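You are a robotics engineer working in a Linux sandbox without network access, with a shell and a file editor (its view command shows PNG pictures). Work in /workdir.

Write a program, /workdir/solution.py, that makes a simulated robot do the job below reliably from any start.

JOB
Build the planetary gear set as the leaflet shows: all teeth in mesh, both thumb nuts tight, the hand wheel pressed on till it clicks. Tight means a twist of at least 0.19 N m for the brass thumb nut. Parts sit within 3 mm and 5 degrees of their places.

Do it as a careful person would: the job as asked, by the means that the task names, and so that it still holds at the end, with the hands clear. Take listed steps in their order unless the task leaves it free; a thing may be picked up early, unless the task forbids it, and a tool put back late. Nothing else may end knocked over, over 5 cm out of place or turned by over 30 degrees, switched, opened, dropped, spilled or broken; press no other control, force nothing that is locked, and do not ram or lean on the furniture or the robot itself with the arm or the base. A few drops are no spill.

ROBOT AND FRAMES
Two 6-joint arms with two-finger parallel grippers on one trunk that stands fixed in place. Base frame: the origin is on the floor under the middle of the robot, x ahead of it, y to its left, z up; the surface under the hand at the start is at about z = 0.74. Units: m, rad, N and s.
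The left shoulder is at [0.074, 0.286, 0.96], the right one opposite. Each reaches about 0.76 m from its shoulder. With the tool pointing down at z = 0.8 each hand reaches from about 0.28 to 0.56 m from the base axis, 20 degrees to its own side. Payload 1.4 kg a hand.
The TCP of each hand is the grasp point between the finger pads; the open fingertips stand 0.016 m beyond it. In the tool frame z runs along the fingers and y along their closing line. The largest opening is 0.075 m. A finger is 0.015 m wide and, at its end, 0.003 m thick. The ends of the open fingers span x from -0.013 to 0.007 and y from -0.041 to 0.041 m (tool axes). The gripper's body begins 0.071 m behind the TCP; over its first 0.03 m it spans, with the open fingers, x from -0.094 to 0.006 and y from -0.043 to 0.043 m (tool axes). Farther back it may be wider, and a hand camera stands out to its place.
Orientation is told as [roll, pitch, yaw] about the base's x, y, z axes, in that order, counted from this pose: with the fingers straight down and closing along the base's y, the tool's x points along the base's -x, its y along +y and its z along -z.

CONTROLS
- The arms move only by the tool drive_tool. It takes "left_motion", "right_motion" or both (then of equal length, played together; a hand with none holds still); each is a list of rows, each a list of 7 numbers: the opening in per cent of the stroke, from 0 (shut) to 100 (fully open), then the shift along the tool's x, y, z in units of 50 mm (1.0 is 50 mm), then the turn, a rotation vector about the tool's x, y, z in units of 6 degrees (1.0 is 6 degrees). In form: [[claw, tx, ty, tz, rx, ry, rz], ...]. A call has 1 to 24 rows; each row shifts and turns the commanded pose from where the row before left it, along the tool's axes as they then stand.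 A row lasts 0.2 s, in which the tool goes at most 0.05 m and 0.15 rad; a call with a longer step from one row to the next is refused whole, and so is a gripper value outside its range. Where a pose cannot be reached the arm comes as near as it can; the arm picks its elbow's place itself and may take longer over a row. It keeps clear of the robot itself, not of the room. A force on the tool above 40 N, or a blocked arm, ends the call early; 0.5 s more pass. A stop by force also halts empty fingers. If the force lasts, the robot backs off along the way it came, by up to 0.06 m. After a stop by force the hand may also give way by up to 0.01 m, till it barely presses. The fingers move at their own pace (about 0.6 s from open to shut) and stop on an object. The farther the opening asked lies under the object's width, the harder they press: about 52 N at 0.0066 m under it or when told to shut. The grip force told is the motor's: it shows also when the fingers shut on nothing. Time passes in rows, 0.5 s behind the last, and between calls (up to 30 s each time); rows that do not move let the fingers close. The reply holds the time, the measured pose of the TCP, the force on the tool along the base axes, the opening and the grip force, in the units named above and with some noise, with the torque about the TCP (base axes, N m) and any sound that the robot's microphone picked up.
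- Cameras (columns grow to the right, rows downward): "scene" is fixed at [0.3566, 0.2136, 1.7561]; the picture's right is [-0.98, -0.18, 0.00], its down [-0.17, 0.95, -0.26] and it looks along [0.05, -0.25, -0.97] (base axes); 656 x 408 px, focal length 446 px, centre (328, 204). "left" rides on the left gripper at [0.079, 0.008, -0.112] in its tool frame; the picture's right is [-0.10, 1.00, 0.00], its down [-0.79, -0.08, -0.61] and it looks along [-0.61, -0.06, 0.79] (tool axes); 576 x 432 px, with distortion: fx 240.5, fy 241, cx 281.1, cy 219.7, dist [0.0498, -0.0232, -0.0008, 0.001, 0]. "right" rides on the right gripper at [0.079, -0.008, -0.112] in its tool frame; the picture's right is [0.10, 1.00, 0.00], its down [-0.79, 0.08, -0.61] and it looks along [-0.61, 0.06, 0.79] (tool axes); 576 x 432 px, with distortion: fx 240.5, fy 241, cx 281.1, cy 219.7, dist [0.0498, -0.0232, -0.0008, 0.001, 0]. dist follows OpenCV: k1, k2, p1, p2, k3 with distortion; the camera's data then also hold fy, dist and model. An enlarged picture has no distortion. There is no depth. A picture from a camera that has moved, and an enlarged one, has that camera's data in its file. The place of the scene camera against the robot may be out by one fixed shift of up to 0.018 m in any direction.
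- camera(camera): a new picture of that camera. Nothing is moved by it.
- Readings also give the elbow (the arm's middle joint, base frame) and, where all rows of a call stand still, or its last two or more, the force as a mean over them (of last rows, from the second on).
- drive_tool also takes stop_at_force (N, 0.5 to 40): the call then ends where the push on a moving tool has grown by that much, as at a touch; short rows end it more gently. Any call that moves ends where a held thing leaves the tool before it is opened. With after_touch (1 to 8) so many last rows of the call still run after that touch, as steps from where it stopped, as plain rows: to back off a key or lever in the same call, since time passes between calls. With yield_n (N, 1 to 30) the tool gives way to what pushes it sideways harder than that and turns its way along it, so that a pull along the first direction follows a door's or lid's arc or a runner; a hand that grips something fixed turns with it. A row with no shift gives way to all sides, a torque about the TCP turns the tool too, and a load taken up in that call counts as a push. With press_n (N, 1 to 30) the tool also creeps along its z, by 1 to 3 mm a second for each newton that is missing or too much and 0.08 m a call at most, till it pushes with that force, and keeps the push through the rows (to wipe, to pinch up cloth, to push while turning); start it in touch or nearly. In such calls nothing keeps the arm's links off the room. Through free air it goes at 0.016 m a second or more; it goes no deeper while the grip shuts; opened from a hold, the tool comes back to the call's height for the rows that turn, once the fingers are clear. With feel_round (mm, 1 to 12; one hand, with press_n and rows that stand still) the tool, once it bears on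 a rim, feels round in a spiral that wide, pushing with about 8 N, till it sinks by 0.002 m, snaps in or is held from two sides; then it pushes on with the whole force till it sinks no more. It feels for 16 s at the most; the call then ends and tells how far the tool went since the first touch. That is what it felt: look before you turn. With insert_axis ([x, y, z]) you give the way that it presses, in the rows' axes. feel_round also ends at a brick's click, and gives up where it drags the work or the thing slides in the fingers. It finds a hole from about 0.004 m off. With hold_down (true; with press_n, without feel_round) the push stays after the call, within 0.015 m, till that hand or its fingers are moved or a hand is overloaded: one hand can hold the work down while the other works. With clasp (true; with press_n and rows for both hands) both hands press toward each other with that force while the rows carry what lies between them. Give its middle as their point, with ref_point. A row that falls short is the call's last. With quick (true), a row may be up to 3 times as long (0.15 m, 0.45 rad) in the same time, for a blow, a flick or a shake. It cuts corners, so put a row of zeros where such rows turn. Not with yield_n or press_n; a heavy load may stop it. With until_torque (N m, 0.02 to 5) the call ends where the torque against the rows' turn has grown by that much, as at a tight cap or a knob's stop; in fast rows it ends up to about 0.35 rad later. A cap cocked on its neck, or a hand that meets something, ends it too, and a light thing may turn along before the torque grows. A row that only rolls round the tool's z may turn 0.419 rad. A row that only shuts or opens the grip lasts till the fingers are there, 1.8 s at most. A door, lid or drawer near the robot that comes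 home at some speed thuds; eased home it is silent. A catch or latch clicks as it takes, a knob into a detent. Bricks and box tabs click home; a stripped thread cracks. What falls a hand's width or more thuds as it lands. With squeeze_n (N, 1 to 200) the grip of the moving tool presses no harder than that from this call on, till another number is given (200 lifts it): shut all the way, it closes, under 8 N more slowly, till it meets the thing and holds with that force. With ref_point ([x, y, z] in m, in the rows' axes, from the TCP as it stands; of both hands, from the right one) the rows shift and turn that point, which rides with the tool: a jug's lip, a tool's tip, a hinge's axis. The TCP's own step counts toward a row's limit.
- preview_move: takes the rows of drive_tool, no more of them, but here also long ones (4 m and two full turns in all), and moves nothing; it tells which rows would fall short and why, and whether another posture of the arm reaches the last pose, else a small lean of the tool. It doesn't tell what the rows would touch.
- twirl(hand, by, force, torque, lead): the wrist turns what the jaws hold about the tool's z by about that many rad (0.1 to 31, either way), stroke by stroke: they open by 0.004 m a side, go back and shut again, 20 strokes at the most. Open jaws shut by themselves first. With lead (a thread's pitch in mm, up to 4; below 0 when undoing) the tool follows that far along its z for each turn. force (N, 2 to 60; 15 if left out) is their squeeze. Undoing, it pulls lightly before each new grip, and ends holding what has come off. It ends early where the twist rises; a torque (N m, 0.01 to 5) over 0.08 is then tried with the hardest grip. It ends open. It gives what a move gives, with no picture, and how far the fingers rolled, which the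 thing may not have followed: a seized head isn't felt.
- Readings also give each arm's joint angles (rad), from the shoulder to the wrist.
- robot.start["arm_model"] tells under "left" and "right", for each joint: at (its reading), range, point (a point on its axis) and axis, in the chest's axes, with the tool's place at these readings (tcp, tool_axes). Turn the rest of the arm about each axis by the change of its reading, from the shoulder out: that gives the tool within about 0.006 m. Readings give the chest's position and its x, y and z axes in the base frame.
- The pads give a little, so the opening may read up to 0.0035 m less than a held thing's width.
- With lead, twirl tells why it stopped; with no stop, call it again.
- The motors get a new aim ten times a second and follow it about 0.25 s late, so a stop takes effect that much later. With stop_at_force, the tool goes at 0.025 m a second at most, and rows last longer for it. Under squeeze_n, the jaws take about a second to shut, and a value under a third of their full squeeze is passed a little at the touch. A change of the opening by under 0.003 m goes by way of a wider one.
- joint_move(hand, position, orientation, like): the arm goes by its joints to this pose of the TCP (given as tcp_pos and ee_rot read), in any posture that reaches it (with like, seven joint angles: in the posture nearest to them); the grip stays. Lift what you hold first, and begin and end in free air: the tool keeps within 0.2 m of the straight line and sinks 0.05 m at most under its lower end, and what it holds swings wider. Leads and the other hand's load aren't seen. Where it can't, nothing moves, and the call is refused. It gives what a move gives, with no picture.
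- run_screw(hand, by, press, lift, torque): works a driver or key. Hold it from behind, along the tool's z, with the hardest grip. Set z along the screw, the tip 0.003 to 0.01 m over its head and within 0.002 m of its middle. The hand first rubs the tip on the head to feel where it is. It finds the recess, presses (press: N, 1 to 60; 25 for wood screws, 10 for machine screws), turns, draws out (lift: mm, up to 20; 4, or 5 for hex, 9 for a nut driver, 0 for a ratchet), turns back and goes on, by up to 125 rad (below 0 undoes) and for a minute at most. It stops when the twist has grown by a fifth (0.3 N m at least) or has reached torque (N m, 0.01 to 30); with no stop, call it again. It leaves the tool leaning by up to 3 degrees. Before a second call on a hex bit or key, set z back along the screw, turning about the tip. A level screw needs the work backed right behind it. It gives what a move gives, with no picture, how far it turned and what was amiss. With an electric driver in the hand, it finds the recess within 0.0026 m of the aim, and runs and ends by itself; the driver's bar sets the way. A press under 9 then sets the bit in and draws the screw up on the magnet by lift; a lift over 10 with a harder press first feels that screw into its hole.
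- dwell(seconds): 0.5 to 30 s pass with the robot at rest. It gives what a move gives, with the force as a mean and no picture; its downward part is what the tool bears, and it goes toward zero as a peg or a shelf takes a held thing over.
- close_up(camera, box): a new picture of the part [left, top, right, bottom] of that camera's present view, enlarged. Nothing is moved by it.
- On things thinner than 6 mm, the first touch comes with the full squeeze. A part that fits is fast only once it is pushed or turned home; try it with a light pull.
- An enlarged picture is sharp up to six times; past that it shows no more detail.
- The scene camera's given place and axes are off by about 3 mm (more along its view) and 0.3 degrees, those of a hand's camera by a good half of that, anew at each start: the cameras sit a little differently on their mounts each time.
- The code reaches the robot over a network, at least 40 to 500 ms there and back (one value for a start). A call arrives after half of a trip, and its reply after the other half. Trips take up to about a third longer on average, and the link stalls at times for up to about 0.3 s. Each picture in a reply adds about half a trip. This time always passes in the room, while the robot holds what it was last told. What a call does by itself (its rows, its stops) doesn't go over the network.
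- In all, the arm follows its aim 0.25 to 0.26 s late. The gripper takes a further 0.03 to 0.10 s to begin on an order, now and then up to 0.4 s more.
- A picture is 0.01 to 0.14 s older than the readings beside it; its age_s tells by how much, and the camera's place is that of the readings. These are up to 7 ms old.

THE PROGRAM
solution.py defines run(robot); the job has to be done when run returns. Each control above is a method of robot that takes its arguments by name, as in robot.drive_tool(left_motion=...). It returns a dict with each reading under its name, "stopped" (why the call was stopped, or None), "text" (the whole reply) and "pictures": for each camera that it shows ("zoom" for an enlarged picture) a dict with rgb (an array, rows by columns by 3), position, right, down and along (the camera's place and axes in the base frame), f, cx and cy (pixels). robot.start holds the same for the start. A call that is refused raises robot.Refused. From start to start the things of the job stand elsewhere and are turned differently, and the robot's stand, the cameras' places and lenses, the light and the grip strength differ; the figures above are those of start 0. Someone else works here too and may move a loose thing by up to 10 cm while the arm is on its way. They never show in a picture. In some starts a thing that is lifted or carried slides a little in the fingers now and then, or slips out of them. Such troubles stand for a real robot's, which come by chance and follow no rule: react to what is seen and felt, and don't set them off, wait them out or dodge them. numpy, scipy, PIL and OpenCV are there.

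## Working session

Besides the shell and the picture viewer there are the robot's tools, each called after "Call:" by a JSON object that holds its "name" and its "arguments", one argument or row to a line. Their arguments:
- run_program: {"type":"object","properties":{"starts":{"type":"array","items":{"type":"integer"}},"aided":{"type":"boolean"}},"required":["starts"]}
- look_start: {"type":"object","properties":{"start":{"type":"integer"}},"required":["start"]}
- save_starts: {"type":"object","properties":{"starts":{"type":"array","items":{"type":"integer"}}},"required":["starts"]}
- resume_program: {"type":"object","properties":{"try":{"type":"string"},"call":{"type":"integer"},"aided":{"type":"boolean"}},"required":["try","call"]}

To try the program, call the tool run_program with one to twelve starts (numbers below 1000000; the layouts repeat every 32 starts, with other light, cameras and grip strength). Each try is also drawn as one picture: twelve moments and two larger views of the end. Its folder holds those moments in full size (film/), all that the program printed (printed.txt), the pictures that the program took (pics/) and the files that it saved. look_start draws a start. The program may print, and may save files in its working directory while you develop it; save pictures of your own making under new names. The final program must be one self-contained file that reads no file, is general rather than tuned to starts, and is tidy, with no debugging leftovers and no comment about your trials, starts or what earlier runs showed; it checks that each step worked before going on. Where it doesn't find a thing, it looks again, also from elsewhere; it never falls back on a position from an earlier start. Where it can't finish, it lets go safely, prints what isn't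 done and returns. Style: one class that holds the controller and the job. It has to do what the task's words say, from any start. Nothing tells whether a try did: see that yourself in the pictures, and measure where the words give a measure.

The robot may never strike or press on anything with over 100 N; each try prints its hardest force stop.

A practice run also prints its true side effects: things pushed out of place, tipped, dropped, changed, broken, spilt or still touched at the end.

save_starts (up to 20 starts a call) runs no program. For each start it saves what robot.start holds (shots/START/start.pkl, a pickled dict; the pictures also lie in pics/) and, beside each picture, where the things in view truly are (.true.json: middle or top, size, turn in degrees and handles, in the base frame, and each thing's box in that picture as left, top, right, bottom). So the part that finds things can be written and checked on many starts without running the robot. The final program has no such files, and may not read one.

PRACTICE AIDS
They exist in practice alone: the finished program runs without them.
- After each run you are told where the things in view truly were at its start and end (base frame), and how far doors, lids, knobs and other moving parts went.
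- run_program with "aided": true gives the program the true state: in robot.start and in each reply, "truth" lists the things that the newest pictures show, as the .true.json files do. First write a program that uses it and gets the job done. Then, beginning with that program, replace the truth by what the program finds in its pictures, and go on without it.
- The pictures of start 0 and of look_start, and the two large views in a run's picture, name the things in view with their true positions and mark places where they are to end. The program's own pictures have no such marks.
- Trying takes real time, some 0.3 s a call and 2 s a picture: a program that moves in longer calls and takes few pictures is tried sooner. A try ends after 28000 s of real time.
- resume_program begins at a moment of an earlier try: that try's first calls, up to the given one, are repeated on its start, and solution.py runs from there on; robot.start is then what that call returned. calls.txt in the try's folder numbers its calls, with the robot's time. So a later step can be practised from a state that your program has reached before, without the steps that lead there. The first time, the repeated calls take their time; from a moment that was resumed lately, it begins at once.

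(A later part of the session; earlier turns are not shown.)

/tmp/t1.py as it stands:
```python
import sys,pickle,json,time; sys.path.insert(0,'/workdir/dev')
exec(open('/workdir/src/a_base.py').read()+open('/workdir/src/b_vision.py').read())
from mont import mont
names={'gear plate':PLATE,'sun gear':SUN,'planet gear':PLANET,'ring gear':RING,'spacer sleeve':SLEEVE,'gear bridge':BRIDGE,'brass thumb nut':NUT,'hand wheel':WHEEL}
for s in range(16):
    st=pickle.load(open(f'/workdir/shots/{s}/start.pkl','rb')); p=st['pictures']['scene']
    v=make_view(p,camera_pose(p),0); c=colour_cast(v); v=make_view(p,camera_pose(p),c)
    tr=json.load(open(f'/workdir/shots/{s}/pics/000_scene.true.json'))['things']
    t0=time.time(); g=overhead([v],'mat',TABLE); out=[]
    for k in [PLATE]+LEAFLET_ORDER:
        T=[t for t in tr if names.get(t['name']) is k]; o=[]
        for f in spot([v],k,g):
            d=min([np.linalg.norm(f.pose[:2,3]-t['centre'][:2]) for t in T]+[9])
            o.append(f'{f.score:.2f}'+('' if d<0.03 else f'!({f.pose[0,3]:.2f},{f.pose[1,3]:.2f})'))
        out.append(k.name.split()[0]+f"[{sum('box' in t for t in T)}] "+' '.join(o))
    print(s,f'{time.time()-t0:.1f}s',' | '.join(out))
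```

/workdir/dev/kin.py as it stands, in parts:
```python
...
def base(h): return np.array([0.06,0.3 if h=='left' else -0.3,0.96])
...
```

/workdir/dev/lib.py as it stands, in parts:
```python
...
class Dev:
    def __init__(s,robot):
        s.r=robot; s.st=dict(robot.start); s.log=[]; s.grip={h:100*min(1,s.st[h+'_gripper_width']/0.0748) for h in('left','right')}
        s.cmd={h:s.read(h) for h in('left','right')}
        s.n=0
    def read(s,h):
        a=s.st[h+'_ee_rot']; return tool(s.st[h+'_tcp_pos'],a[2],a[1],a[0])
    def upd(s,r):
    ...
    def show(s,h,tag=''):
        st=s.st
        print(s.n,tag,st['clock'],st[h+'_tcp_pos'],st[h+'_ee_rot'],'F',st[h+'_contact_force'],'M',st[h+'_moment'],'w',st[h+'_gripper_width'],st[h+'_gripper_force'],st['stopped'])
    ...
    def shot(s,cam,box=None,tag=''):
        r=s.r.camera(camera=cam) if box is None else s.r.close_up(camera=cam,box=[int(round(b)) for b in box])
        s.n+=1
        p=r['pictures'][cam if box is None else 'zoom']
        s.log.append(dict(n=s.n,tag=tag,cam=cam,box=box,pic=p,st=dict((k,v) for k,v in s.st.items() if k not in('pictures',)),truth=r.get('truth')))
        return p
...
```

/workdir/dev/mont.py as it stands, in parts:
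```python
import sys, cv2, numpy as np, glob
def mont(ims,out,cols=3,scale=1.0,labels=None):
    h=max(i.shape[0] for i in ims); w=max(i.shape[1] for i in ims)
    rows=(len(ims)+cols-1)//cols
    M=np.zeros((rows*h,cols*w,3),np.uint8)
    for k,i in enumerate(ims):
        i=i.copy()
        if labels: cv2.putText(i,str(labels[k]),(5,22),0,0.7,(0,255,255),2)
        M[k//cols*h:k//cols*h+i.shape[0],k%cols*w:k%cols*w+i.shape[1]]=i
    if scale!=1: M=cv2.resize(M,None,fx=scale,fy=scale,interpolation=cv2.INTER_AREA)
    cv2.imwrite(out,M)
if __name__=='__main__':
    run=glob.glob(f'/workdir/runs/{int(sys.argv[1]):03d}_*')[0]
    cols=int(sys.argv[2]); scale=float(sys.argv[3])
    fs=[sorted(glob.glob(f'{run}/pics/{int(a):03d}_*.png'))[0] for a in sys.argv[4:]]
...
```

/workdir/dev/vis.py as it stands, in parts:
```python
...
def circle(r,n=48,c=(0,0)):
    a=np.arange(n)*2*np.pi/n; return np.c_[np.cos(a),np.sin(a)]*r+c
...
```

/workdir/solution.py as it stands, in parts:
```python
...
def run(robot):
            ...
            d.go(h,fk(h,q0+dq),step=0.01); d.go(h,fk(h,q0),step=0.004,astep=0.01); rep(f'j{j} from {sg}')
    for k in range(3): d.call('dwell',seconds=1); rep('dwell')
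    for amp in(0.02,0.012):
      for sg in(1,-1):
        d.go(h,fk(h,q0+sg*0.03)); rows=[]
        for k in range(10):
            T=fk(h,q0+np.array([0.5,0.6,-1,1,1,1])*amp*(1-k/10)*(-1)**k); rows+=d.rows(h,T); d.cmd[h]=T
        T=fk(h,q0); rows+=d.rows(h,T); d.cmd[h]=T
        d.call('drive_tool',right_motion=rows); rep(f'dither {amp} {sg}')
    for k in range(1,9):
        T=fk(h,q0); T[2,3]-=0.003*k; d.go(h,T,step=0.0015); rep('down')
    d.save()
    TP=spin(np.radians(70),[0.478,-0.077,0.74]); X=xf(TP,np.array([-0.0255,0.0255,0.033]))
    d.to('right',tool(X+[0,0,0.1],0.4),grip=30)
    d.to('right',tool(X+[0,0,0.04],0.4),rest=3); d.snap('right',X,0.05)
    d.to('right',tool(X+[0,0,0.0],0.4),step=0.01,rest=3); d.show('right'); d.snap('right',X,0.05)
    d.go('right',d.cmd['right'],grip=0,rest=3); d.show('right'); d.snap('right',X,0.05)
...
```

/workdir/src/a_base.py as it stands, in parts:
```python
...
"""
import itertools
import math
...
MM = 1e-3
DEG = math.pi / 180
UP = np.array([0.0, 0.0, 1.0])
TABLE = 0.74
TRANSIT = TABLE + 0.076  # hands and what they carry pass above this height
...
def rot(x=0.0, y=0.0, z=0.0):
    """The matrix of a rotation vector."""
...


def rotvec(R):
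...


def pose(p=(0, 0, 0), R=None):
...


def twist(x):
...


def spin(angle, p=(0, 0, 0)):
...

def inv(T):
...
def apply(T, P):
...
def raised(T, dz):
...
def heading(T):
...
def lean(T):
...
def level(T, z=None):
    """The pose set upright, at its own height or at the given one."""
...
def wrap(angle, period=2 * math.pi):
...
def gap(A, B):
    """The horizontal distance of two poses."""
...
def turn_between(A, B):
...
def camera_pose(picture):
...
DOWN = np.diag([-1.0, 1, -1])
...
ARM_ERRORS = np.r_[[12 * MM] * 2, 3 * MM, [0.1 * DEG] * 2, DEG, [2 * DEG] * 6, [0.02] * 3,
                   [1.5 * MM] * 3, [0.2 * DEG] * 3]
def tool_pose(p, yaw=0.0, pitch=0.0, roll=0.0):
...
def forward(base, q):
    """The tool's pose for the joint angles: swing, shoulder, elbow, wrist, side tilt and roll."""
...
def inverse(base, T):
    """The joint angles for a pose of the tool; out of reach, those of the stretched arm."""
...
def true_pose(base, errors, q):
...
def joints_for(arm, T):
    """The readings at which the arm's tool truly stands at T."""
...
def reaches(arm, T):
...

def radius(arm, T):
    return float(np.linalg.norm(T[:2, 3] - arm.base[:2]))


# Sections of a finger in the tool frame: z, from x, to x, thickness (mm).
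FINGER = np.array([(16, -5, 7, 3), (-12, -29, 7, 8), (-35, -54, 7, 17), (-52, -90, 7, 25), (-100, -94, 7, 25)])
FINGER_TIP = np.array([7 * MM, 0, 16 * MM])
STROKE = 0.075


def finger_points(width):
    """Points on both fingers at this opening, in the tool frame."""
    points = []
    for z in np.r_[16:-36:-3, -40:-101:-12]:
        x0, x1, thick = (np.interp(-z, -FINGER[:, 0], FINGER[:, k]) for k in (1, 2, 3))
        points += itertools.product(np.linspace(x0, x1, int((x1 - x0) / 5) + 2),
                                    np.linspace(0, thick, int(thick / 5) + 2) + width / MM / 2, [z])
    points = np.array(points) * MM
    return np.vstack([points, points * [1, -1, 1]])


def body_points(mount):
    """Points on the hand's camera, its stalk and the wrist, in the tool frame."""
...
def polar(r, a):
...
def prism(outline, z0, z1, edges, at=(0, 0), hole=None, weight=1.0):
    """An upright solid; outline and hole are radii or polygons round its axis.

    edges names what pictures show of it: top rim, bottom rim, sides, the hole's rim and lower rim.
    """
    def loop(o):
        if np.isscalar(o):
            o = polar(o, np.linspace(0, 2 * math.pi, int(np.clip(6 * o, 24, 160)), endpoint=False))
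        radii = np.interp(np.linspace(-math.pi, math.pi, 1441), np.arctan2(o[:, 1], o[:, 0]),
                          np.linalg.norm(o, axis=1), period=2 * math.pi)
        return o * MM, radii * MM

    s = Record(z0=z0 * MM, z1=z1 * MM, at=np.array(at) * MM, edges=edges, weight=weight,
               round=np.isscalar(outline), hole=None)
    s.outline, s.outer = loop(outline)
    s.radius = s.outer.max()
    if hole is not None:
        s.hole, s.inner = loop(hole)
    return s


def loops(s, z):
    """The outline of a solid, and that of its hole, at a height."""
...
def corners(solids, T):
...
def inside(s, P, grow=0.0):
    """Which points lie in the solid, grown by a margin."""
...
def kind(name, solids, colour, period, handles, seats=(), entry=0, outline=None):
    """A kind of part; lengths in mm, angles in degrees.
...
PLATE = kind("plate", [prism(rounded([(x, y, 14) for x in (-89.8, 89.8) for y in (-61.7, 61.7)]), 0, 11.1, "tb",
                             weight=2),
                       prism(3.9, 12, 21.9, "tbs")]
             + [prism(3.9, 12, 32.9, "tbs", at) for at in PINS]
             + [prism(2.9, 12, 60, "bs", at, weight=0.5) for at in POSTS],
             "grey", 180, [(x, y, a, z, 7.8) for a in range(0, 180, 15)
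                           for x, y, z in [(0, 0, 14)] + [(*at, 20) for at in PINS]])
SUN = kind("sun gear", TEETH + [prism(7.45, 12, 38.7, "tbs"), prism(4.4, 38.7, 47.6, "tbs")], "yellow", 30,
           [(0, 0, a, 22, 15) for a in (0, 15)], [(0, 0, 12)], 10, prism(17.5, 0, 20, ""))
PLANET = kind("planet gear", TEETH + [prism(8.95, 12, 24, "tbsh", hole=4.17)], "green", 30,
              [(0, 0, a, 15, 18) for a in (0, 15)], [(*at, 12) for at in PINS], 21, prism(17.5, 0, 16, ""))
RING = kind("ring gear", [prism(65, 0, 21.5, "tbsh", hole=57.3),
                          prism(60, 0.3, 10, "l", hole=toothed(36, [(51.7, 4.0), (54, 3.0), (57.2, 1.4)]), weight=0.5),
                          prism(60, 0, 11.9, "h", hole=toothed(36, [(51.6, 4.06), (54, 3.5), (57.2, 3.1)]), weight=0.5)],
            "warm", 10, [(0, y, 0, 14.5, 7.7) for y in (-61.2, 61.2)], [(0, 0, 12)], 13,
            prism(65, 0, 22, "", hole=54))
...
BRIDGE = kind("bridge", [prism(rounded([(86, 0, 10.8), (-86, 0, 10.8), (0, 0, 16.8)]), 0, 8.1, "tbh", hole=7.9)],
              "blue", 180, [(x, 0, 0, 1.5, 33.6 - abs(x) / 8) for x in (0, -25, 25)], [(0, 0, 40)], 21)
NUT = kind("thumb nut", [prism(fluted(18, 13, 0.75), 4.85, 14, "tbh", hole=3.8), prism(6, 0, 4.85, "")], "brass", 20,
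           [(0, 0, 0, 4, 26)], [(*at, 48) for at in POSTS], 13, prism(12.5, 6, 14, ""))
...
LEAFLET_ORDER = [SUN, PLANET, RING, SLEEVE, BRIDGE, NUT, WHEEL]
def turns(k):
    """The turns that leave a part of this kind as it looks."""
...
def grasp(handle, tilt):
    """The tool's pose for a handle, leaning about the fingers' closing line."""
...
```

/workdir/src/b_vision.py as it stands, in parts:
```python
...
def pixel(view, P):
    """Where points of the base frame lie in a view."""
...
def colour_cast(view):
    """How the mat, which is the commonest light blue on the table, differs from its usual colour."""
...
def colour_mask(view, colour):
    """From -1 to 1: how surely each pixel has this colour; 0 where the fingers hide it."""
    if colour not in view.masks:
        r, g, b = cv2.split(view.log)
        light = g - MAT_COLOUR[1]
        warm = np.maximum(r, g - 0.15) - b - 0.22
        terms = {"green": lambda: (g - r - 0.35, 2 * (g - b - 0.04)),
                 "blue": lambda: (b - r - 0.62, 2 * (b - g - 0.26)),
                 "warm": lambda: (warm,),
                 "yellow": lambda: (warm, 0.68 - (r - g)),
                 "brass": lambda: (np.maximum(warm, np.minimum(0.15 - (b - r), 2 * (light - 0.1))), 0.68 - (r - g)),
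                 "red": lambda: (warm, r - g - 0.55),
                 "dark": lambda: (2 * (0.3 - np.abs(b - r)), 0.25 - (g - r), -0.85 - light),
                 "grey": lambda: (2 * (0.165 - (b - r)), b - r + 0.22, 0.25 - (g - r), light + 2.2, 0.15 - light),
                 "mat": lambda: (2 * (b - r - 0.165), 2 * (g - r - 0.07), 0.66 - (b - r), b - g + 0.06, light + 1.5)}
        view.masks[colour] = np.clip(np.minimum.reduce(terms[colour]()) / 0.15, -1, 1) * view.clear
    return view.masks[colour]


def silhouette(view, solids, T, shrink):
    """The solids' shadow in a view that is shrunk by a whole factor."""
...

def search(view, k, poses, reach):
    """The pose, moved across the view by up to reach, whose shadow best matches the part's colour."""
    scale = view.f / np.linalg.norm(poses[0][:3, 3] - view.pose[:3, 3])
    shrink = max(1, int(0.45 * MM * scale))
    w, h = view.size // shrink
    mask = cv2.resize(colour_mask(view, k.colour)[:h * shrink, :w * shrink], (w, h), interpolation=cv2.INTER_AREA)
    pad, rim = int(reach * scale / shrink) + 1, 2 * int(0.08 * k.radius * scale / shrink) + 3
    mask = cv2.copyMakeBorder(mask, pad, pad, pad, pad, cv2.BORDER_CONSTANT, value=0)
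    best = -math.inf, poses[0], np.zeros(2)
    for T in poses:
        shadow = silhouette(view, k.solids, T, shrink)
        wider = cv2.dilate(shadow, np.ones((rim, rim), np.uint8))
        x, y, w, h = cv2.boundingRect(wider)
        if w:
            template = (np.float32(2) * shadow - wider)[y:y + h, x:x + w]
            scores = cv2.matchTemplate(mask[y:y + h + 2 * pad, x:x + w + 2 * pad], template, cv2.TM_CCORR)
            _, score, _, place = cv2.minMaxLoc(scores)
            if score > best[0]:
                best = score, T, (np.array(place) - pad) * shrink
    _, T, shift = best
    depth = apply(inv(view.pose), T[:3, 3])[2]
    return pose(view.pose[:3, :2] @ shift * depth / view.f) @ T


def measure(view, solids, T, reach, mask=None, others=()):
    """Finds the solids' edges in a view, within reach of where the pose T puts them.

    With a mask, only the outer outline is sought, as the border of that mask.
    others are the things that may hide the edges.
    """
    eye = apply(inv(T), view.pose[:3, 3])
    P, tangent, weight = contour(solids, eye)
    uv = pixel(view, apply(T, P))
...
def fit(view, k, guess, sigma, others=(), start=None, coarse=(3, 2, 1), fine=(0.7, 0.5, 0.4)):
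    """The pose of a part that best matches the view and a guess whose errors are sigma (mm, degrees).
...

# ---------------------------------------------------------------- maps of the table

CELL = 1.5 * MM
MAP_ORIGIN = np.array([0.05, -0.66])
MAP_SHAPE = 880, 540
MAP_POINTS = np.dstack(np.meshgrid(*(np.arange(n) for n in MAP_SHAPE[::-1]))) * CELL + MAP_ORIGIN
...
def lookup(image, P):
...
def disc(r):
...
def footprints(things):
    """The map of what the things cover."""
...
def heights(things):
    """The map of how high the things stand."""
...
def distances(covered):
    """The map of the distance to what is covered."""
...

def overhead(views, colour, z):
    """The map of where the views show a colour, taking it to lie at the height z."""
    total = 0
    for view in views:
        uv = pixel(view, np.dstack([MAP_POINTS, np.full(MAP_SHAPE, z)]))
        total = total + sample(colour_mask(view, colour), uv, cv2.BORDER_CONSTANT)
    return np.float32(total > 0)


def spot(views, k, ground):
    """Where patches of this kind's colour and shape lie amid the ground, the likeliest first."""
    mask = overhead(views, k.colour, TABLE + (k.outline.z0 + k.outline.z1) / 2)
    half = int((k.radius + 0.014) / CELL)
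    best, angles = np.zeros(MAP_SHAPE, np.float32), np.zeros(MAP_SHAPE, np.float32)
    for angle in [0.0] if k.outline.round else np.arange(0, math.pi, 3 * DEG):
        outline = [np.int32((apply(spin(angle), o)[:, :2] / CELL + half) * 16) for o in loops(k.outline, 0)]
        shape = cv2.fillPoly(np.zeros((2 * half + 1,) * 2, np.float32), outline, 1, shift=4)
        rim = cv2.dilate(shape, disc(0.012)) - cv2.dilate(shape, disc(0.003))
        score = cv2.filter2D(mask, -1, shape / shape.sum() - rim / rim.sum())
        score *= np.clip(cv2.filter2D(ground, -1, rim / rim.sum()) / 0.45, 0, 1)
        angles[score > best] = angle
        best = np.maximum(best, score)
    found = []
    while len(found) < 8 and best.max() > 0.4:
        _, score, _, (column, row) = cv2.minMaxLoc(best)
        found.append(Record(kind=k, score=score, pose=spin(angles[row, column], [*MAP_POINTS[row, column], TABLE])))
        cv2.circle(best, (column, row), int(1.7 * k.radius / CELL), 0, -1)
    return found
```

```bash
cd /workdir/src; python3 - <<'E'
s=open('b_vision.py').read()
i=s.index('def overhead(')
s=s[:i]+'''def overhead(views, colour, z):
    """The map of where the views show a colour, taking it to lie at the height z."""
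    total = 0
    for view in views:
        lens = np.array([[view.f, 0, view.centre[0]], [0, view.f, view.centre[1]], [0, 0, 1]])
        plane = np.array([[CELL, 0, MAP_ORIGIN[0]], [0, CELL, MAP_ORIGIN[1]], [0, 0, z], [0, 0, 1]])
        total = total + cv2.warpPerspective(colour_mask(view, colour), lens @ inv(view.pose)[:3] @ plane,
                                            MAP_SHAPE[::-1], flags=cv2.INTER_LINEAR | cv2.WARP_INVERSE_MAP)
    return np.uint8(total > 0)


def spot(views, k, ground):
    """Where patches of this kind's colour and shape lie amid the ground, with a score for each."""
    mask = overhead(views, k.colour, TABLE + (k.outline.z0 + k.outline.z1) / 2)
    if k.colour == "dark":
        _, labels, boxes, _ = cv2.connectedComponentsWithStats(mask)
        mask *= (boxes[:, 2:4].max(1) * CELL < 0.08)[labels]
    shrink = 1 if k.outline.round else 4
    mask, ground = (cv2.resize(np.float32(m), None, fx=1 / shrink, fy=1 / shrink, interpolation=cv2.INTER_AREA)
                    for m in (mask, ground))
    step = CELL * shrink
    half = int((k.radius + 0.016) / step)
    best, angles = np.zeros_like(mask), np.zeros_like(mask)
    for angle in [0.0] if k.outline.round else np.arange(0, math.pi, 3 * DEG):
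        outline = [np.int32((apply(spin(angle), o)[:, :2] / step + half) * 16) for o in loops(k.outline, 0)]
        shape = cv2.fillPoly(np.zeros((2 * half + 1,) * 2, np.float32), outline, 1, shift=4)
        rim = cv2.dilate(shape, disc(0.012 / shrink)) - cv2.dilate(shape, disc(0.003 / shrink))
        score = cv2.filter2D(mask, -1, shape / shape.sum() - rim / rim.sum())
        score *= np.clip(cv2.filter2D(ground, -1, rim / rim.sum()) / 0.45, 0, 1)
        angles[score > best] = angle
        best = np.maximum(best, score)
    found = []
    while len(found) < 8 and best.max() > 0.45:
        _, score, _, peak = cv2.minMaxLoc(best)
        near = cv2.circle(np.zeros(best.shape, np.uint8), peak, int(1.7 * k.radius / step), 1, -1) > 0
        middle = np.argwhere(near & (best > score - 0.03)).mean(0)[::-1]
        place = MAP_ORIGIN + ((middle + 0.5) * shrink - 0.5) * CELL
        found.append(Record(kind=k, score=score, pose=spin(angles[peak[::-1]], [*place, TABLE])))
        best[near] = 0
    return found


'''
s=s.replace("warm = np.maximum(r, g - 0.15) - b - 0.22","warm = np.minimum(np.maximum(r, g - 0.15) - b - 0.22, 0.25 - (g - r))")
open('b_vision.py','w').write(s)
E
python3 /tmp/t1.py
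```

```text
0 1.4s plate[1] 0.78 | sun[1] 0.98 0.57!(0.86,-0.37) 0.52!(0.63,-0.12) 0.50!(0.58,-0.34) | planet[2] 1.00 1.00 | ring[1] 0.98 | spacer[2] 0.55 | bridge[1]  | thumb[2] 0.97 0.94 0.73!(0.44,0.10) 0.54!(0.64,0.21) 0.53!(0.62,0.14) 0.52!(0.86,-0.37) 0.50!(0.64,0.17) 0.49!(0.60,0.13) | hand[1] 0.98
1 1.4s plate[1] 0.64 | sun[1] 1.00 0.55!(0.57,0.23) 0.48!(0.61,0.13) | planet[4] 1.00 1.00 0.98 0.56 | ring[1] 0.97 | spacer[1] 0.73 0.61!(0.58,0.12) 0.60!(0.35,-0.12) 0.57!(0.54,0.13) 0.45!(0.56,0.12) | bridge[1] 0.65 | thumb[2] 1.00 0.92 0.66!(0.27,0.42) 0.53!(0.66,0.28) 0.50!(0.59,0.37) 0.49!(0.61,0.44) 0.49!(0.50,0.40) 0.48!(0.51,0.38) | hand[1] 0.97
2 1.4s plate[1] 0.79 0.48!(0.41,0.24) | sun[1] 0.86 0.63!(0.36,-0.08) 0.59!(0.43,-0.25) | planet[4] 1.00 1.00 1.00 0.97 | ring[1]  | spacer[0]  | bridge[1] 0.90 | thumb[2] 1.00 0.99 0.65!(0.30,0.11) 0.54!(0.59,0.20) 0.53!(0.78,-0.29) 0.51!(0.86,0.24) 0.47!(0.61,0.23) 0.46!(0.73,0.01) | hand[1] 0.98
3 1.4s plate[1] 0.76 | sun[1] 0.88 0.63!(0.33,-0.25) 0.58!(0.46,-0.35) | planet[4] 1.00 1.00 1.00 0.99 | ring[1] 0.96 | spacer[2] 0.72 0.54 | bridge[1] 0.63 | thumb[2] 1.00 1.00 0.75!(0.46,0.11) 0.66!(0.74,0.65) 0.53!(0.80,0.18) 0.53!(0.86,-0.20) 0.51!(0.49,0.22) 0.49!(0.51,0.27) | hand[1] 1.00
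4 1.6s plate[1] 0.88 0.53!(0.48,0.19) | sun[1] 1.00 0.60!(0.37,-0.17) 0.57!(0.54,-0.18) | planet[4] 1.00 1.00 1.00 0.99 | ring[0]  | spacer[2] 0.88!(0.39,0.11) 0.79 0.76!(0.44,-0.23) 0.65!(0.48,-0.26) 0.61!(0.83,-0.36) 0.58!(0.53,-0.23) 0.56!(0.30,0.22) 0.56!(0.85,-0.36) | bridge[1] 0.80 | thumb[2] 1.00 1.00 0.61!(0.37,0.20) 0.51!(0.75,-0.20) 0.49!(0.76,0.20) | hand[1] 0.99
5 1.4s plate[1] 0.92 | sun[0] 0.53!(0.65,-0.33) | planet[4] 0.99 0.99 0.98 0.78 | ring[1] 0.90 | spacer[2] 0.55 0.52 | bridge[1]  | thumb[1] 0.99 0.53!(0.63,0.15) 0.53!(0.86,0.36) 0.53!(0.55,0.10) 0.49!(0.57,0.09) 0.48!(0.59,0.09) 0.47!(0.52,0.12) 0.47!(0.63,0.12) | hand[1] 0.91
6 1.6s plate[1] 0.80 0.53!(0.46,0.27) | sun[1] 0.67!(0.27,-0.25) 0.66 0.63!(0.37,-0.13) | planet[4] 1.00 1.00 1.00 0.98 | ring[0]  | spacer[1] 0.79 0.79 0.64!(0.37,-0.15) 0.49 0.47!(0.38,-0.14) | bridge[1] 0.80 | thumb[2] 1.00 1.00 0.76!(0.35,0.21) 0.56!(0.73,-0.10) | hand[1] 0.97
7 1.5s plate[1] 0.89 0.47!(0.53,0.25) 0.46!(0.24,0.44) | sun[1] 1.00 0.62!(0.46,-0.13) 0.62!(0.34,-0.12) | planet[4] 1.00 1.00 0.99 0.99 | ring[1]  | spacer[2] 0.74!(0.41,0.18) 0.74 0.68 0.59!(0.34,0.27) 0.58!(0.32,0.27) 0.54!(0.44,0.21) | bridge[1] 0.83 | thumb[2] 1.00 1.00 0.60!(0.30,0.29) 0.49!(0.65,-0.17) | hand[1] 0.99
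8 1.4s plate[1] 0.69 | sun[1] 0.99 0.55!(0.33,-0.18) 0.52!(0.59,-0.33) | planet[3] 1.00 0.99 0.99 | ring[1] 0.96 | spacer[2] 0.65 0.55 0.52!(0.45,-0.22) | bridge[1] 0.70 | thumb[2] 0.99 0.97 0.71!(0.30,0.14) 0.53!(0.71,0.09) 0.48!(0.55,0.22) 0.47!(0.53,0.19) 0.47!(0.71,0.03) 0.47!(0.53,0.16) | hand[1] 0.98 0.58!(0.86,-0.32)
9 1.4s plate[1] 0.91 0.46!(0.53,-0.64) | sun[0] 0.48!(0.48,-0.16) 0.47!(0.36,-0.19) | planet[4] 1.00 1.00 1.00 0.99 | ring[1] 0.99 | spacer[1]  | bridge[1] 0.77 | thumb[2] 0.94 0.92 0.68!(0.86,-0.04) 0.48!(0.71,0.32) 0.46!(0.70,0.35) 0.46!(0.71,0.28) | hand[1] 0.93
10 1.5s plate[1] 0.77 0.58!(0.38,0.18) 0.58!(0.40,-0.19) | sun[1] 1.00 0.60!(0.56,-0.22) | planet[3] 1.00 1.00 0.62 | ring[1] 0.93 | spacer[0] 0.51 | bridge[1] 0.66 | thumb[1] 1.00 0.61!(0.43,0.40) 0.55!(0.64,0.22) 0.53!(0.61,0.20) 0.52!(0.58,0.31) 0.51!(0.77,0.16) 0.51!(0.55,0.20) 0.50!(0.58,0.19) | hand[1] 0.99
11 1.4s plate[1] 0.63 0.60!(0.40,0.11) | sun[1] 1.00 0.70!(0.30,-0.21) 0.58!(0.62,-0.28) | planet[3] 1.00 1.00 0.99 | ring[1] 0.91 | spacer[1] 0.90 0.62!(0.30,0.05) | bridge[1] 0.70 | thumb[2] 1.00 0.97 0.58!(0.65,0.04) 0.54!(0.56,0.24) 0.51!(0.63,0.16) 0.51!(0.73,-0.24) 0.49!(0.73,0.15) 0.49!(0.82,0.66) | hand[1] 1.00
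12 1.4s plate[1] 0.73 | sun[1] 1.00 0.57!(0.37,-0.22) 0.55!(0.49,-0.14) | planet[4] 1.00 1.00 0.98 0.97 | ring[1] 0.95 | spacer[2] 0.51 0.50 0.48!(0.24,0.18) | bridge[1] 0.67 | thumb[2] 1.00 1.00 0.67!(0.32,0.34) 0.57!(0.86,-0.19) 0.51!(0.61,0.21) 0.50!(0.63,0.24) 0.50!(0.80,0.19) 0.49!(0.72,-0.21) | hand[1] 0.98
13 1.7s plate[1] 0.81 0.55!(0.41,0.10) | sun[1] 1.00 | planet[4] 1.00 1.00 1.00 0.98 | ring[1] 0.54 | spacer[1] 0.73 0.67!(0.27,0.44) | bridge[1] 0.59 | thumb[2] 0.91 0.71!(0.50,-0.21) 0.53!(0.41,0.24) 0.48!(0.49,0.16) 0.48!(0.50,0.20) 0.47!(0.76,0.16) 0.47!(0.49,0.22) 0.46!(0.44,0.25) | hand[1] 0.95
14 1.5s plate[1] 0.68 0.48!(0.44,0.32) | sun[1] 1.00 0.63!(0.53,-0.05) 0.54!(0.64,-0.05) | planet[3] 1.00 0.90 0.58 | ring[1]  | spacer[2] 0.72!(0.55,0.01) 0.65!(0.46,-0.09) 0.64 0.63!(0.24,-0.07) 0.59!(0.54,-0.01) 0.58!(0.25,-0.07) 0.53!(0.33,0.20) | bridge[1] 0.47!(0.34,0.02) | thumb[2] 1.00 0.98 0.60!(0.31,0.13) 0.58!(0.58,0.30) 0.52!(0.78,-0.13) 0.49!(0.69,0.26) 0.48!(0.60,0.32) 0.46!(0.86,0.35) | hand[1] 0.98
15 1.6s plate[1] 0.91 | sun[1] 1.00 0.53!(0.48,-0.28) 0.52!(0.54,-0.16) | planet[4] 1.00 1.00 1.00 1.00 | ring[1] 0.95 | spacer[2] 0.76 0.65 | bridge[1] 0.78 | thumb[2] 0.98 0.95 0.69!(0.44,0.32) 0.54!(0.77,0.11) 0.48!(0.59,0.29) 0.47!(0.58,0.20) | hand[1] 0.99
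```

```bash
cd /workdir/src; python3 - <<'E'
s=open('b_vision.py').read()
s=s.replace('''                 "grey": lambda: (2 * (0.165 - (b - r)), b - r + 0.22, 0.25 - (g - r), light + 2.2, 0.15 - light),
''','''                 "solid": lambda: (-0.15 * colour_mask(view, "mat"),),
''')
i=s.index('def search('); j=s.index('def measure(')
s=s[:i]+'''def search(view, k, poses, reach, sigma):
    """The pose, moved across the view by up to reach, whose shadow best matches the part's colour.

    Its distance is the likeliest one for a place whose errors are sigma.
    """
    eye, place = view.pose[:3, 3], poses[0][:3, 3]
    scale = view.f / np.linalg.norm(place - eye)
    shrink = max(1, int(0.45 * MM * scale))
    w, h = view.size // shrink
    mask = cv2.resize(colour_mask(view, k.colour)[:h * shrink, :w * shrink], (w, h), interpolation=cv2.INTER_AREA)
    pad, rim = int(reach * scale / shrink) + 1, 2 * int(0.08 * k.radius * scale / shrink) + 3
    mask = cv2.copyMakeBorder(mask, pad, pad, pad, pad, cv2.BORDER_CONSTANT, value=0)
    best = -math.inf, poses[0], np.zeros(2)
    for T in poses:
        shadow = silhouette(view, k.solids, T, shrink)
        wider = cv2.dilate(shadow, np.ones((rim, rim), np.uint8))
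        x, y, w, h = cv2.boundingRect(wider)
        if w:
            template = (np.float32(2) * shadow - wider)[y:y + h, x:x + w]
            scores = cv2.matchTemplate(mask[y:y + h + 2 * pad, x:x + w + 2 * pad], template, cv2.TM_CCORR)
            _, score, _, peak = cv2.minMaxLoc(scores)
            if score > best[0]:
                best = score, T, (np.array(peak) - pad) * shrink
    _, T, shift = best
    ray = view.pose[:3, :3] @ np.r_[(pixel(view, place) + shift - view.centre) / view.f, 1]
    weighted = ray / np.square(sigma[:3])
    return pose(eye + ray * (weighted @ (place - eye)) / (weighted @ ray), T[:3, :3])


'''+s[j:]
s=s.replace('''

# ---------------------------------------------------------------- maps of the table''','''

def find(view, thing, sigma, reach, angles=(0,), others=()):
    """Fits a thing that may lie as far as reach from its pose, and be turned by one of the angles."""
    k, start = thing.kind, thing.pose
    for span in (reach, 4 * MM):
        start = search(view, k, [pose(start[:3, 3], thing.pose[:3, :3]) @ spin(a) for a in angles], span, sigma)
    coarse = (8, 5, 3, 2, 1) if k.radius > 0.05 else (3, 2, 1)
    return fit(view, k, pose(thing.pose[:3, 3], start[:3, :3]), sigma, others, start, coarse)


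# ---------------------------------------------------------------- maps of the table''')
open('b_vision.py','w').write(s)
s=open('a_base.py').read()
s=s.replace('''             "grey", 180, [(x, y, a, z, 7.8) for a in range(0, 180, 15)''','''             "solid", 180, [(x, y, a, z, 7.8) for a in range(0, 360, 20)''')
s=s.replace('''def radius(arm, T):
    return float(np.linalg.norm(T[:2, 3] - arm.base[:2]))
''','''def radius(arm, T):
    return float(np.linalg.norm(T[:2, 3] - arm.base[:2]))


def to_cylinder(arm, T):
    """A tool pose as bearing, radius and height round the shoulder, with yaw, pitch and roll."""
    bearing = math.atan2(*(T[:2, 3] - arm.base[:2])[::-1])
    M = rot(z=-bearing) @ T[:3, :3] @ DOWN
    return np.array([bearing, radius(arm, T), T[2, 3], heading(M), -math.asin(M[2, 0]), math.atan2(M[2, 1], M[2, 2])])


def from_cylinder(arm, c):
    return tool_pose([*(arm.base[:2] + polar(c[1], c[0])[0]), c[2]], c[0] + c[3], c[4], c[5])
''')
s=s.replace('''def finger_points(width):''','''@functools.lru_cache
def finger_points(width):''').replace("import itertools","import functools\nimport itertools")
open('a_base.py','w').write(s)
E
cat > c_job.py <<'E'
# ---------------------------------------------------------------- the job

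class GearSetBuilder:
    """Drives both arms and builds the gear set. A step that fails raises RuntimeError and is tried anew."""

    def __init__(self, robot):
        self.robot = robot
        self.state = dict(robot.start)
        self.arms = [self.new_arm("left", 1), self.new_arm("right", -1)]
        self.scene = Record(picture=robot.start["pictures"]["scene"], lift=0.0, cast=None)
        self.plate = None
        self.loose = []  # parts that lie about
        self.fitted = []  # parts on the plate, with their poses on it
        self.doubted = []  # finds that did not stand a closer look
        self.room = self.walls = None

    def new_arm(self, name, side):
        picture, reading = self.robot.start["pictures"][name], self.reading(name)
        mount = inv(reading) @ camera_pose(picture)
        return Record(name=name, side=side, base=np.array([0.06, 0.3 * side, 0.96]), command=reading,
                      opening=self.state[name + "_gripper_width"], errors=np.zeros(len(ARM_ERRORS)),
                      picture=picture, mount=mount, body=body_points(mount), cast=None, load=None, parked=False)

    # ------------------------------------------------------------ moving

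    def call(self, tool, **arguments):
        reply = getattr(self.robot, tool)(**arguments)
        self.state.update(reply)
        return reply

    def reading(self, name):
        roll, pitch, yaw = self.state[name + "_ee_rot"]
        return tool_pose(self.state[name + "_tcp_pos"], yaw, pitch, roll)

    def width(self, arm):
        return self.state[arm.name + "_gripper_width"]

    def where(self, arm, reading=None):
        """Where the tool truly is."""
        reading = self.reading(arm.name) if reading is None else reading
        return true_pose(arm.base, arm.errors, inverse(arm.base, reading))

    def lead(self, arm):
        """How far the command lies ahead of the soft arm."""
        return arm.command[:3, 3] - self.reading(arm.name)[:3, 3]

    def drive(self, arm, path, lead=(0, 0, 0), pace=0.04, rest=0, **options):
        """Takes the tool through true poses, commanding it ahead by lead. Returns the last reply."""
        rows = []
        for T in path:
            goal = pose(lead) @ forward(arm.base, joints_for(arm, T))
            R = arm.command[:3, :3]
            shift, turn = goal[:3, 3] - arm.command[:3, 3], rotvec(R.T @ goal[:3, :3])
            n = max(1, math.ceil(max(np.linalg.norm(shift) / pace, np.linalg.norm(turn) / 0.145)))
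            rows += [np.r_[(R @ rot(*turn * i / n)).T @ shift / 0.05, turn / (6 * DEG)] / n for i in range(n)]
            arm.command = goal
        claw = float(np.clip(100 * arm.opening / STROKE, 0, 100))
        rows = [[claw, *map(float, row)] for row in rows + [np.zeros(6)] * rest]
        arm.parked = False
        for i in range(0, len(rows), 24):
            reply = self.call("drive_tool", **{arm.name + "_motion": rows[i:i + 24]}, **options)
            if reply["stopped"]:
                break
        if reply["stopped"] or turn_between(arm.command, self.reading(arm.name)) > 12 * DEG:
            arm.command = self.reading(arm.name)
        return reply

    def set_jaws(self, arm, opening):
        arm.opening = opening
        self.drive(arm, [], rest=2)

    def lowest(self, arm, T):
        """The height of the lowest point of the hand and its load."""
        points = [finger_points(STROKE), arm.body] + ([corners(arm.load.kind.solids, arm.load.pose)] if arm.load else [])
        return apply(T, np.vstack(points))[:, 2].min()

    def aloft(self, arm, T, height=TRANSIT):
        """The pose raised clear of all parts, and drawn in as far as the arm's reach needs."""
        T = raised(T, max(0, height - self.lowest(arm, T)))
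        while joints_for(arm, T)[2] < 0.4 and radius(arm, T) > 0.2:
            T = from_cylinder(arm, to_cylinder(arm, T) - [0, 0.004, 0, 0, 0, 0])
        return T

    def travel(self, arm, T, rest=2):
        """Goes up, round the shoulder and down to T, with the other arm out of the way."""
        if not any(other.parked for other in self.arms if other is not arm):
            self.park(*[other for other in self.arms if other is not arm])
        self.swing(arm, T, rest)

    def swing(self, arm, T, rest):
        start = self.where(arm, arm.command)
        a, b = to_cylinder(arm, start), to_cylinder(arm, T)
        length = math.hypot((b - a)[0] * max(a[1], b[1]), *(b - a)[1:3])
        n = 1 + int(max(length / 0.036, turn_between(start, T) / 0.13, abs(b - a)[3] / 0.13))
        path = [self.aloft(arm, from_cylinder(arm, a + (b - a) * t)) for t in np.linspace(0, 1, n + 1)]
        reply = self.drive(arm, path + [T], rest=rest)
        if reply["stopped"] or np.linalg.norm(self.where(arm)[:3, 3] - T[:3, 3]) > 0.025:
            raise RuntimeError(f"the {arm.name} arm fell short ({reply['stopped']})")

    def park(self, *arms):
        for arm in arms:
            if not arm.parked:
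                self.swing(arm, from_cylinder(arm, [arm.side * 75 * DEG, 0.3, 0.95, 0, 0, 0]), 0)
                arm.parked = True

    def settle(self, arm, T, tries=3):
        """Brings the tool exactly to T through free air, making up for the joints' friction."""
        for _ in range(tries):
            here = self.where(arm)
            low = here[2, 3] - T[2, 3]
            if gap(here, T) < 0.6 * MM and abs(low) < 1.2 * MM and turn_between(here, T) < 0.8 * DEG:
                return
            self.drive(arm, [raised(T, low) if -1.2 * MM < low < 0 else T], self.lead(arm), pace=0.008)

    def relax(self, arm):
        """Takes back the command to where the tool is, so that it will not spring when it lets go."""
        self.drive(arm, [self.where(arm)], pace=0.01)

    # ------------------------------------------------------------ looking

    def close_up(self, name, picture, T, points, margin):
        """An enlarged picture of the points, from a camera that stands at T."""
        X = apply(inv(T), points)
        depth = np.maximum(X[:, 2:], 0.03)
        u = X[:, :2] / depth
        u = u * (1 + picture.get("dist", [0])[0] * np.minimum((u * u).sum(1, keepdims=True), 0.6))
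        size = np.array(picture["rgb"].shape[1::-1])
        low, high = (np.clip((u + side * margin / depth) * picture["f"] + [picture["cx"], picture["cy"]], 0, size)
                     for side in (-1, 1))
        low, high = low.min(0), high.max(0)
        extent = size * np.clip(((high - low) / size).max(), 1 / 6, 1)
        corner = np.clip((low + high - extent) / 2, 0, size - extent)
        box = [int(v) for v in (*corner, *(corner + extent))]
        return self.call("close_up", camera=name, box=box)["pictures"]["zoom"]

    def scene_view(self, points, margin=0.0):
        scene = self.scene
        T = raised(camera_pose(scene.picture), scene.lift)
        picture = self.close_up("scene", scene.picture, T, points, margin)
        return make_view(picture, raised(camera_pose(picture), scene.lift), 0 if scene.cast is None else scene.cast)

    def hand_view(self, arm, points, margin):
        """A calibrated view of the points from the arm's camera."""
        mount = arm.mount @ twist(arm.errors[15:])
        picture = self.close_up(arm.name, arm.picture, self.where(arm) @ mount, points, margin)
        q = inverse(arm.base, self.reading(arm.name))
        tool = self.where(arm)
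        aim = inv(self.reading(arm.name) @ arm.mount) @ camera_pose(picture)
        view = make_view(picture, tool @ mount @ aim, 0 if arm.cast is None else arm.cast)
        view.q, view.tool, view.aim = q, tool, aim
        for side in (1, -1):
            sections = [[(x, side * (self.width(arm) / MM / 2 + y), z) for x in (x0 - 2, x1 + 1.5) for y in (-1.2, thick + 2)]
                        for z, x0, x1, thick in FINGER + [1.5, 0, 0, 0]]
            for pair in zip(sections, sections[1:]):
                uv = np.clip(pixel(view, apply(tool, np.vstack(pair) * MM)), -2e4, 2e4)
                cv2.fillConvexPoly(view.clear, cv2.convexHull(np.int32(uv)), 0)
        return view

    def on_plate(self, plate=None):
        """The fitted parts in the base frame."""
        plate = self.plate if plate is None else plate
        return [Record(kind=p.kind, pose=plate.pose @ p.pose) for p in self.fitted]

    def things(self, without=None):
        return [t for t in [self.plate, *self.loose] if t is not without] + self.on_plate()

    def held(self, arm):
        return [Record(kind=arm.load.kind, pose=self.where(arm) @ arm.load.pose)] if arm.load else []

    def see_plate(self, arm, reach=0.02):
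        """Measures the plate with the hand's camera, and returns it as seen from this posture."""
        view = self.hand_view(arm, corners(PLATE.solids, self.plate.pose), reach / 2)
        others = self.things(self.plate) + self.held(arm)
        seen = find(view, self.plate, (8, 8, 2, 0.3, 0.3, 4), reach, np.arange(-6, 7, 3) * DEG, others)
        if seen.share < 0.4 or seen.count < 60:
            raise RuntimeError("the plate is not where it was")
        self.plate.pose = level(seen.pose, TABLE)
        return seen

    def see_part(self, arm, part, reach):
        """Measures a part that stands upright, and notes its pose as seen from this posture."""
        k = part.kind
        view = self.hand_view(arm, corners(k.solids, part.pose), reach)
        phases = np.arange(-4, 4) * k.period / 8 if k.period else [0]
        angles = phases if k.outline.round else np.arange(-6, 7, 3) * DEG
        seen = find(view, part, (15, 15, 2, 0.4, 0.4, 5), reach, angles, self.things(part))
        if seen.share < 0.5 or seen.count < 40:
            raise RuntimeError(f"the {k.name} is not where it was")
        part.pose = level(seen.pose)

    def see_load(self, arm):
        """Measures how the part sits in the fingers."""
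        k = arm.load.kind
        if abs(self.width(arm) - arm.load.width) > 3 * MM:
            arm.load = None
            raise RuntimeError(f"the {k.name} has slipped out of the fingers")
        expected, = self.held(arm)
        view = self.hand_view(arm, corners(k.solids, expected.pose), 0.008)
        angles = np.arange(-2, 3) * min(k.period / 6, 3 * DEG) if k.period else [0]
        seen = find(view, expected, (2, 2, 0.8, 1.5, 1.5, 4), 0.008, angles)
        if seen.share < 0.45 or seen.count < 30:
            raise RuntimeError(f"the {k.name} cannot be made out in the fingers")
        arm.load.pose = inv(view.tool) @ seen.pose

    # ------------------------------------------------------------ taking stock

    def missing(self, k):
        return len(k.seats) - sum(p.kind is k for p in self.fitted + self.loose)

    def survey(self):
        """Finds the plate, the loose parts and the free table with the scene camera."""
        self.park(*self.arms)
        if self.scene.cast is None:
            self.scene.cast = colour_cast(self.scene_view([[0.3, -0.3, TABLE], [0.65, 0.45, TABLE]], 0.2))
        views = [self.scene_view([[x, y + dy, TABLE] for x in (0.17, 0.78) for dy in (0, 0.39)])
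                 for y in (-0.55, -0.19, 0.17)]
        mat = cv2.morphologyEx(overhead(views, "mat", TABLE), cv2.MORPH_OPEN, disc(0.003))
        self.note_plate(spot(views, PLATE, mat))
        self.loose = []
        self.note_parts(views, mat)
        _, labels, boxes, _ = cv2.connectedComponentsWithStats(mat)
        patches = np.isin(labels, 1 + np.flatnonzero(boxes[1:, 4] > 0.2 * boxes[1:, 4].max()))
        table = cv2.fillConvexPoly(np.zeros_like(mat), cv2.convexHull(cv2.findNonZero(np.uint8(patches))), 1)
        free = table & (cv2.morphologyEx(mat, cv2.MORPH_CLOSE, disc(0.006)) | (distances(footprints(self.things())) < 0.035))
        self.room = distances(free == 0)
        self.walls = cv2.morphologyEx(table - free, cv2.MORPH_OPEN, disc(0.02)) * (MAP_POINTS[..., 0] > 0.5)

    def note_plate(self, finds):
        if not finds:
            raise RuntimeError("the plate is not in view")
        T = finds[0].pose
        if self.plate is None:
            self.plate = Record(kind=PLATE, pose=T)
        turn = wrap(heading(T) - heading(self.plate.pose), math.pi)
        if gap(T, self.plate.pose) > 0.014 or abs(turn) > 6 * DEG:
            self.plate.pose = spin(heading(self.plate.pose) + turn, T[:3, 3])

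    def note_parts(self, views, mat):
        """Adds the likeliest finds to the loose parts, as many of each kind as are missing."""
        plate = footprints([self.plate])
        finds = [f for k in LEAFLET_ORDER if self.missing(k) > 0 for f in spot(views, k, mat | plate)]
        for f in finds:
            f.score -= 0.25 * lookup(plate, f.pose[:3, 3]) + 0.3 * sum(
                d.kind is f.kind and gap(d.pose, f.pose) < 0.012 for d in self.doubted)
        for f in sorted(finds, key=lambda f: -f.score):
            P = f.pose[:3, 3] + 5 * MM * UP
            taken = any(inside(t.kind.outline, apply(inv(level(t.pose, TABLE)), P), 0.008) for t in self.things(self.plate))
            if self.missing(f.kind) > 0 and not taken and min(radius(arm, f.pose) for arm in self.arms) < 0.75:
                self.loose.append(f)

    def look_from_above(self):
        """Seeks missing parts with the hands' cameras."""
        for arm, bearing in itertools.product(self.arms, (-35 * DEG, 10 * DEG)):
            if any(self.missing(k) > 0 for k in LEAFLET_ORDER):
                self.set_jaws(arm, STROKE)
                self.travel(arm, from_cylinder(arm, [bearing * arm.side, 0.32, 0.97, 0, 0.1, 0]))
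                views = [self.hand_view(arm, [self.where(arm)[:3, 3]], 1.0)]
                self.note_parts(views, overhead(views, "mat", TABLE))

    def measure_plate(self):
        """The plate's exact pose in the scene camera's view."""
        view = self.scene_view(corners(PLATE.solids, self.plate.pose), 0.03)
        seen = find(view, self.plate, (15, 15, 12, 0.3, 0.3, 4), 0.025, np.arange(-4, 5, 2) * DEG, self.loose)
        if seen.share < 0.35:
            raise RuntimeError("the plate cannot be made out")
        return seen.pose

    # ------------------------------------------------------------ calibrating

    def calibrate(self):
        """Ties the scene camera and both arms to the plate, which must lie still meanwhile."""
        self.survey()
        before = self.measure_plate()
        self.scene.lift += TABLE - before[2, 3]
        self.plate.pose = level(before, TABLE)
        for arm in self.arms:
            self.calibrate_arm(arm)
        self.park(*self.arms)
        after = self.measure_plate()
        if gap(before, after) > 2 * MM or turn_between(before, after) > DEG:
            raise RuntimeError("the plate was moved")

    def plate_in_camera(self, arm, errors, q):
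        return inv(true_pose(arm.base, errors, q) @ arm.mount @ twist(errors[15:])) @ self.plate.pose

    @staticmethod
    def mismatch(A, B):
        D = inv(A) @ B
        return np.r_[D[:3, 3] / (0.6 * MM), rotvec(D) / (0.15 * DEG)]

    def lookouts(self, arm, count):
        """Postures that see the plate and together tell most about the arm's errors."""
        random = np.random.default_rng(0)
        outline = corners(PLATE.solids[:1], self.plate.pose)
        hand = np.vstack([finger_points(STROKE), arm.body])
        options = []
        for _ in range(6000):
            c = random.uniform([-1.1, 0.2, 0.83, -1.8, -0.9, -0.35], [0.4, 0.58, 0.98, 1.8, 0.25, 0.35])
            T = from_cylinder(arm, c * [arm.side, 1, 1, 1, 1, 1])
            X = apply(inv(T @ arm.mount), outline)
            u, P = X[:, :2] / np.maximum(X[:, 2:], 0.01), apply(T, hand)
            if (np.abs(u).max(0) < [0.95, 0.8]).all() and u[:, 1].mean() < -0.05 and X[:, 2].mean() < 0.42 \
                    and P[:, 2].min() > TRANSIT + 0.012 and reaches(arm, T) \
                    and not lookup(self.walls, P + [0.03, 0, 0]).any():
                q = joints_for(arm, T)
                usual = self.plate_in_camera(arm, arm.errors, q)
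                J = np.array([self.mismatch(usual, self.plate_in_camera(arm, arm.errors + e, q))
                              for e in np.diag(ARM_ERRORS) / 100]) * 100
                options.append(Record(pose=T, q=q, gain=J @ J.T, offset=np.linalg.norm(u.mean(0) - [0, -0.35])))
                if len(options) == 150:
                    break
        if len(options) < count:
            raise RuntimeError(f"the {arm.name} camera cannot get a view of the plate")
        chosen = [min(options, key=lambda o: o.offset + abs(o.q[5]) / 4)]
        while len(chosen) < count:
            known = np.eye(len(ARM_ERRORS)) + sum(o.gain for o in chosen)
            chosen.append(max(options, key=lambda o: np.linalg.slogdet(known + o.gain)[1]))
        return [o.pose for o in chosen[:1] + sorted(chosen[1:], key=lambda o: o.q[5])]

    def calibrate_arm(self, arm):
        sights = []

        def residuals(errors):
            return np.concatenate([errors / ARM_ERRORS] + [
                self.mismatch(seen, self.plate_in_camera(arm, errors, q)) for q, seen in sights])

        arm.opening = STROKE
        for T in self.lookouts(arm, 12):
            self.travel(arm, T, rest=3)
            if arm.cast is None:
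                arm.cast = colour_cast(self.hand_view(arm, [T[:3, 3]], 1.0))
            reach = 0.07 if len(sights) < 4 else 0.03
            view = self.hand_view(arm, corners(PLATE.solids, self.plate.pose), reach * 0.6)
            seen = find(view, self.plate, (25, 25, 25, 3, 3, 4), reach, np.arange(-9, 10, 3) * DEG)
            seen = fit(view, PLATE, seen.pose, (9, 9, 9, 3, 3, 3), coarse=(3, 2, 1))
            if seen.share > 0.55:
                sights.append((view.q, view.aim @ inv(view.pose) @ seen.pose))
                arm.errors = least_squares(residuals, arm.errors, x_scale=ARM_ERRORS, loss="soft_l1", f_scale=2).x
        if len(sights) < 7 or np.median(np.abs(residuals(arm.errors))) > 1.5:
            arm.errors = np.zeros(len(ARM_ERRORS))
            raise RuntimeError(f"the {arm.name} arm could not be calibrated")

    # ------------------------------------------------------------ planning

    def obstacles(self, things):
        """Height maps of the things and the leaflet, widened by a narrow and by an ample margin."""
        image = np.maximum(heights(things), self.walls * np.float32(TABLE + 0.3))
        return cv2.dilate(image, disc(0.003)), cv2.dilate(image, disc(0.0075))

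    def effort(self, arm, T, top, widths, obstacles):
        """How awkward it is to come down from the height top to the tool pose T; infinite if impossible."""
        if radius(arm, T) > 0.72 or not reaches(arm, T) or not reaches(arm, raised(T, top - T[2, 3])):
            return math.inf
        P = apply(T, np.vstack([arm.body - [0, 0, -0.003]] + [finger_points(w) for w in widths]))
        narrow, ample = (bool((lookup(image, P) > P[:, 2] - MM).any()) for image in obstacles)
        if narrow or P[:len(arm.body), 2].min() < TABLE + 0.012:
            return math.inf
        q = joints_for(arm, T)
        return 3 * ample + 5 * max(0, 0.8 - q[2]) + 0.3 * abs(q[5]) + 4 * max(0, abs(q[5]) - 1.5)

    def holds(self, k, places, obstacles, max_tilt=50, keys=None, turned=True):
        """For each way to grip a part, the easiest of these places or their turned likenesses."""
        if keys is None:
            keys = itertools.product(range(2), range(len(k.handles)), range(0, max_tilt + 1, 10))
        places = [P @ turn for P in places for turn in (turns(k) if turned else [np.eye(4)])]
        found = {}
        for key in keys:
            arm, (handle, width), tilt = self.arms[key[0]], k.handles[key[1]], key[2]
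            G = grasp(handle, tilt * DEG)
            widths = (width + 0.012,) if k is PLATE else (width, width + 0.012)
            top = TRANSIT + G[2, 3] if turned else TRANSIT
            for P in places:
                cost = self.effort(arm, P @ G, top, widths, obstacles) + tilt / 10 + 40 * abs(handle[0, 3])
                if cost < found.get(key, (math.inf,))[0]:
                    found[key] = cost, P
        return found

    def pair(self, k, sources, targets):
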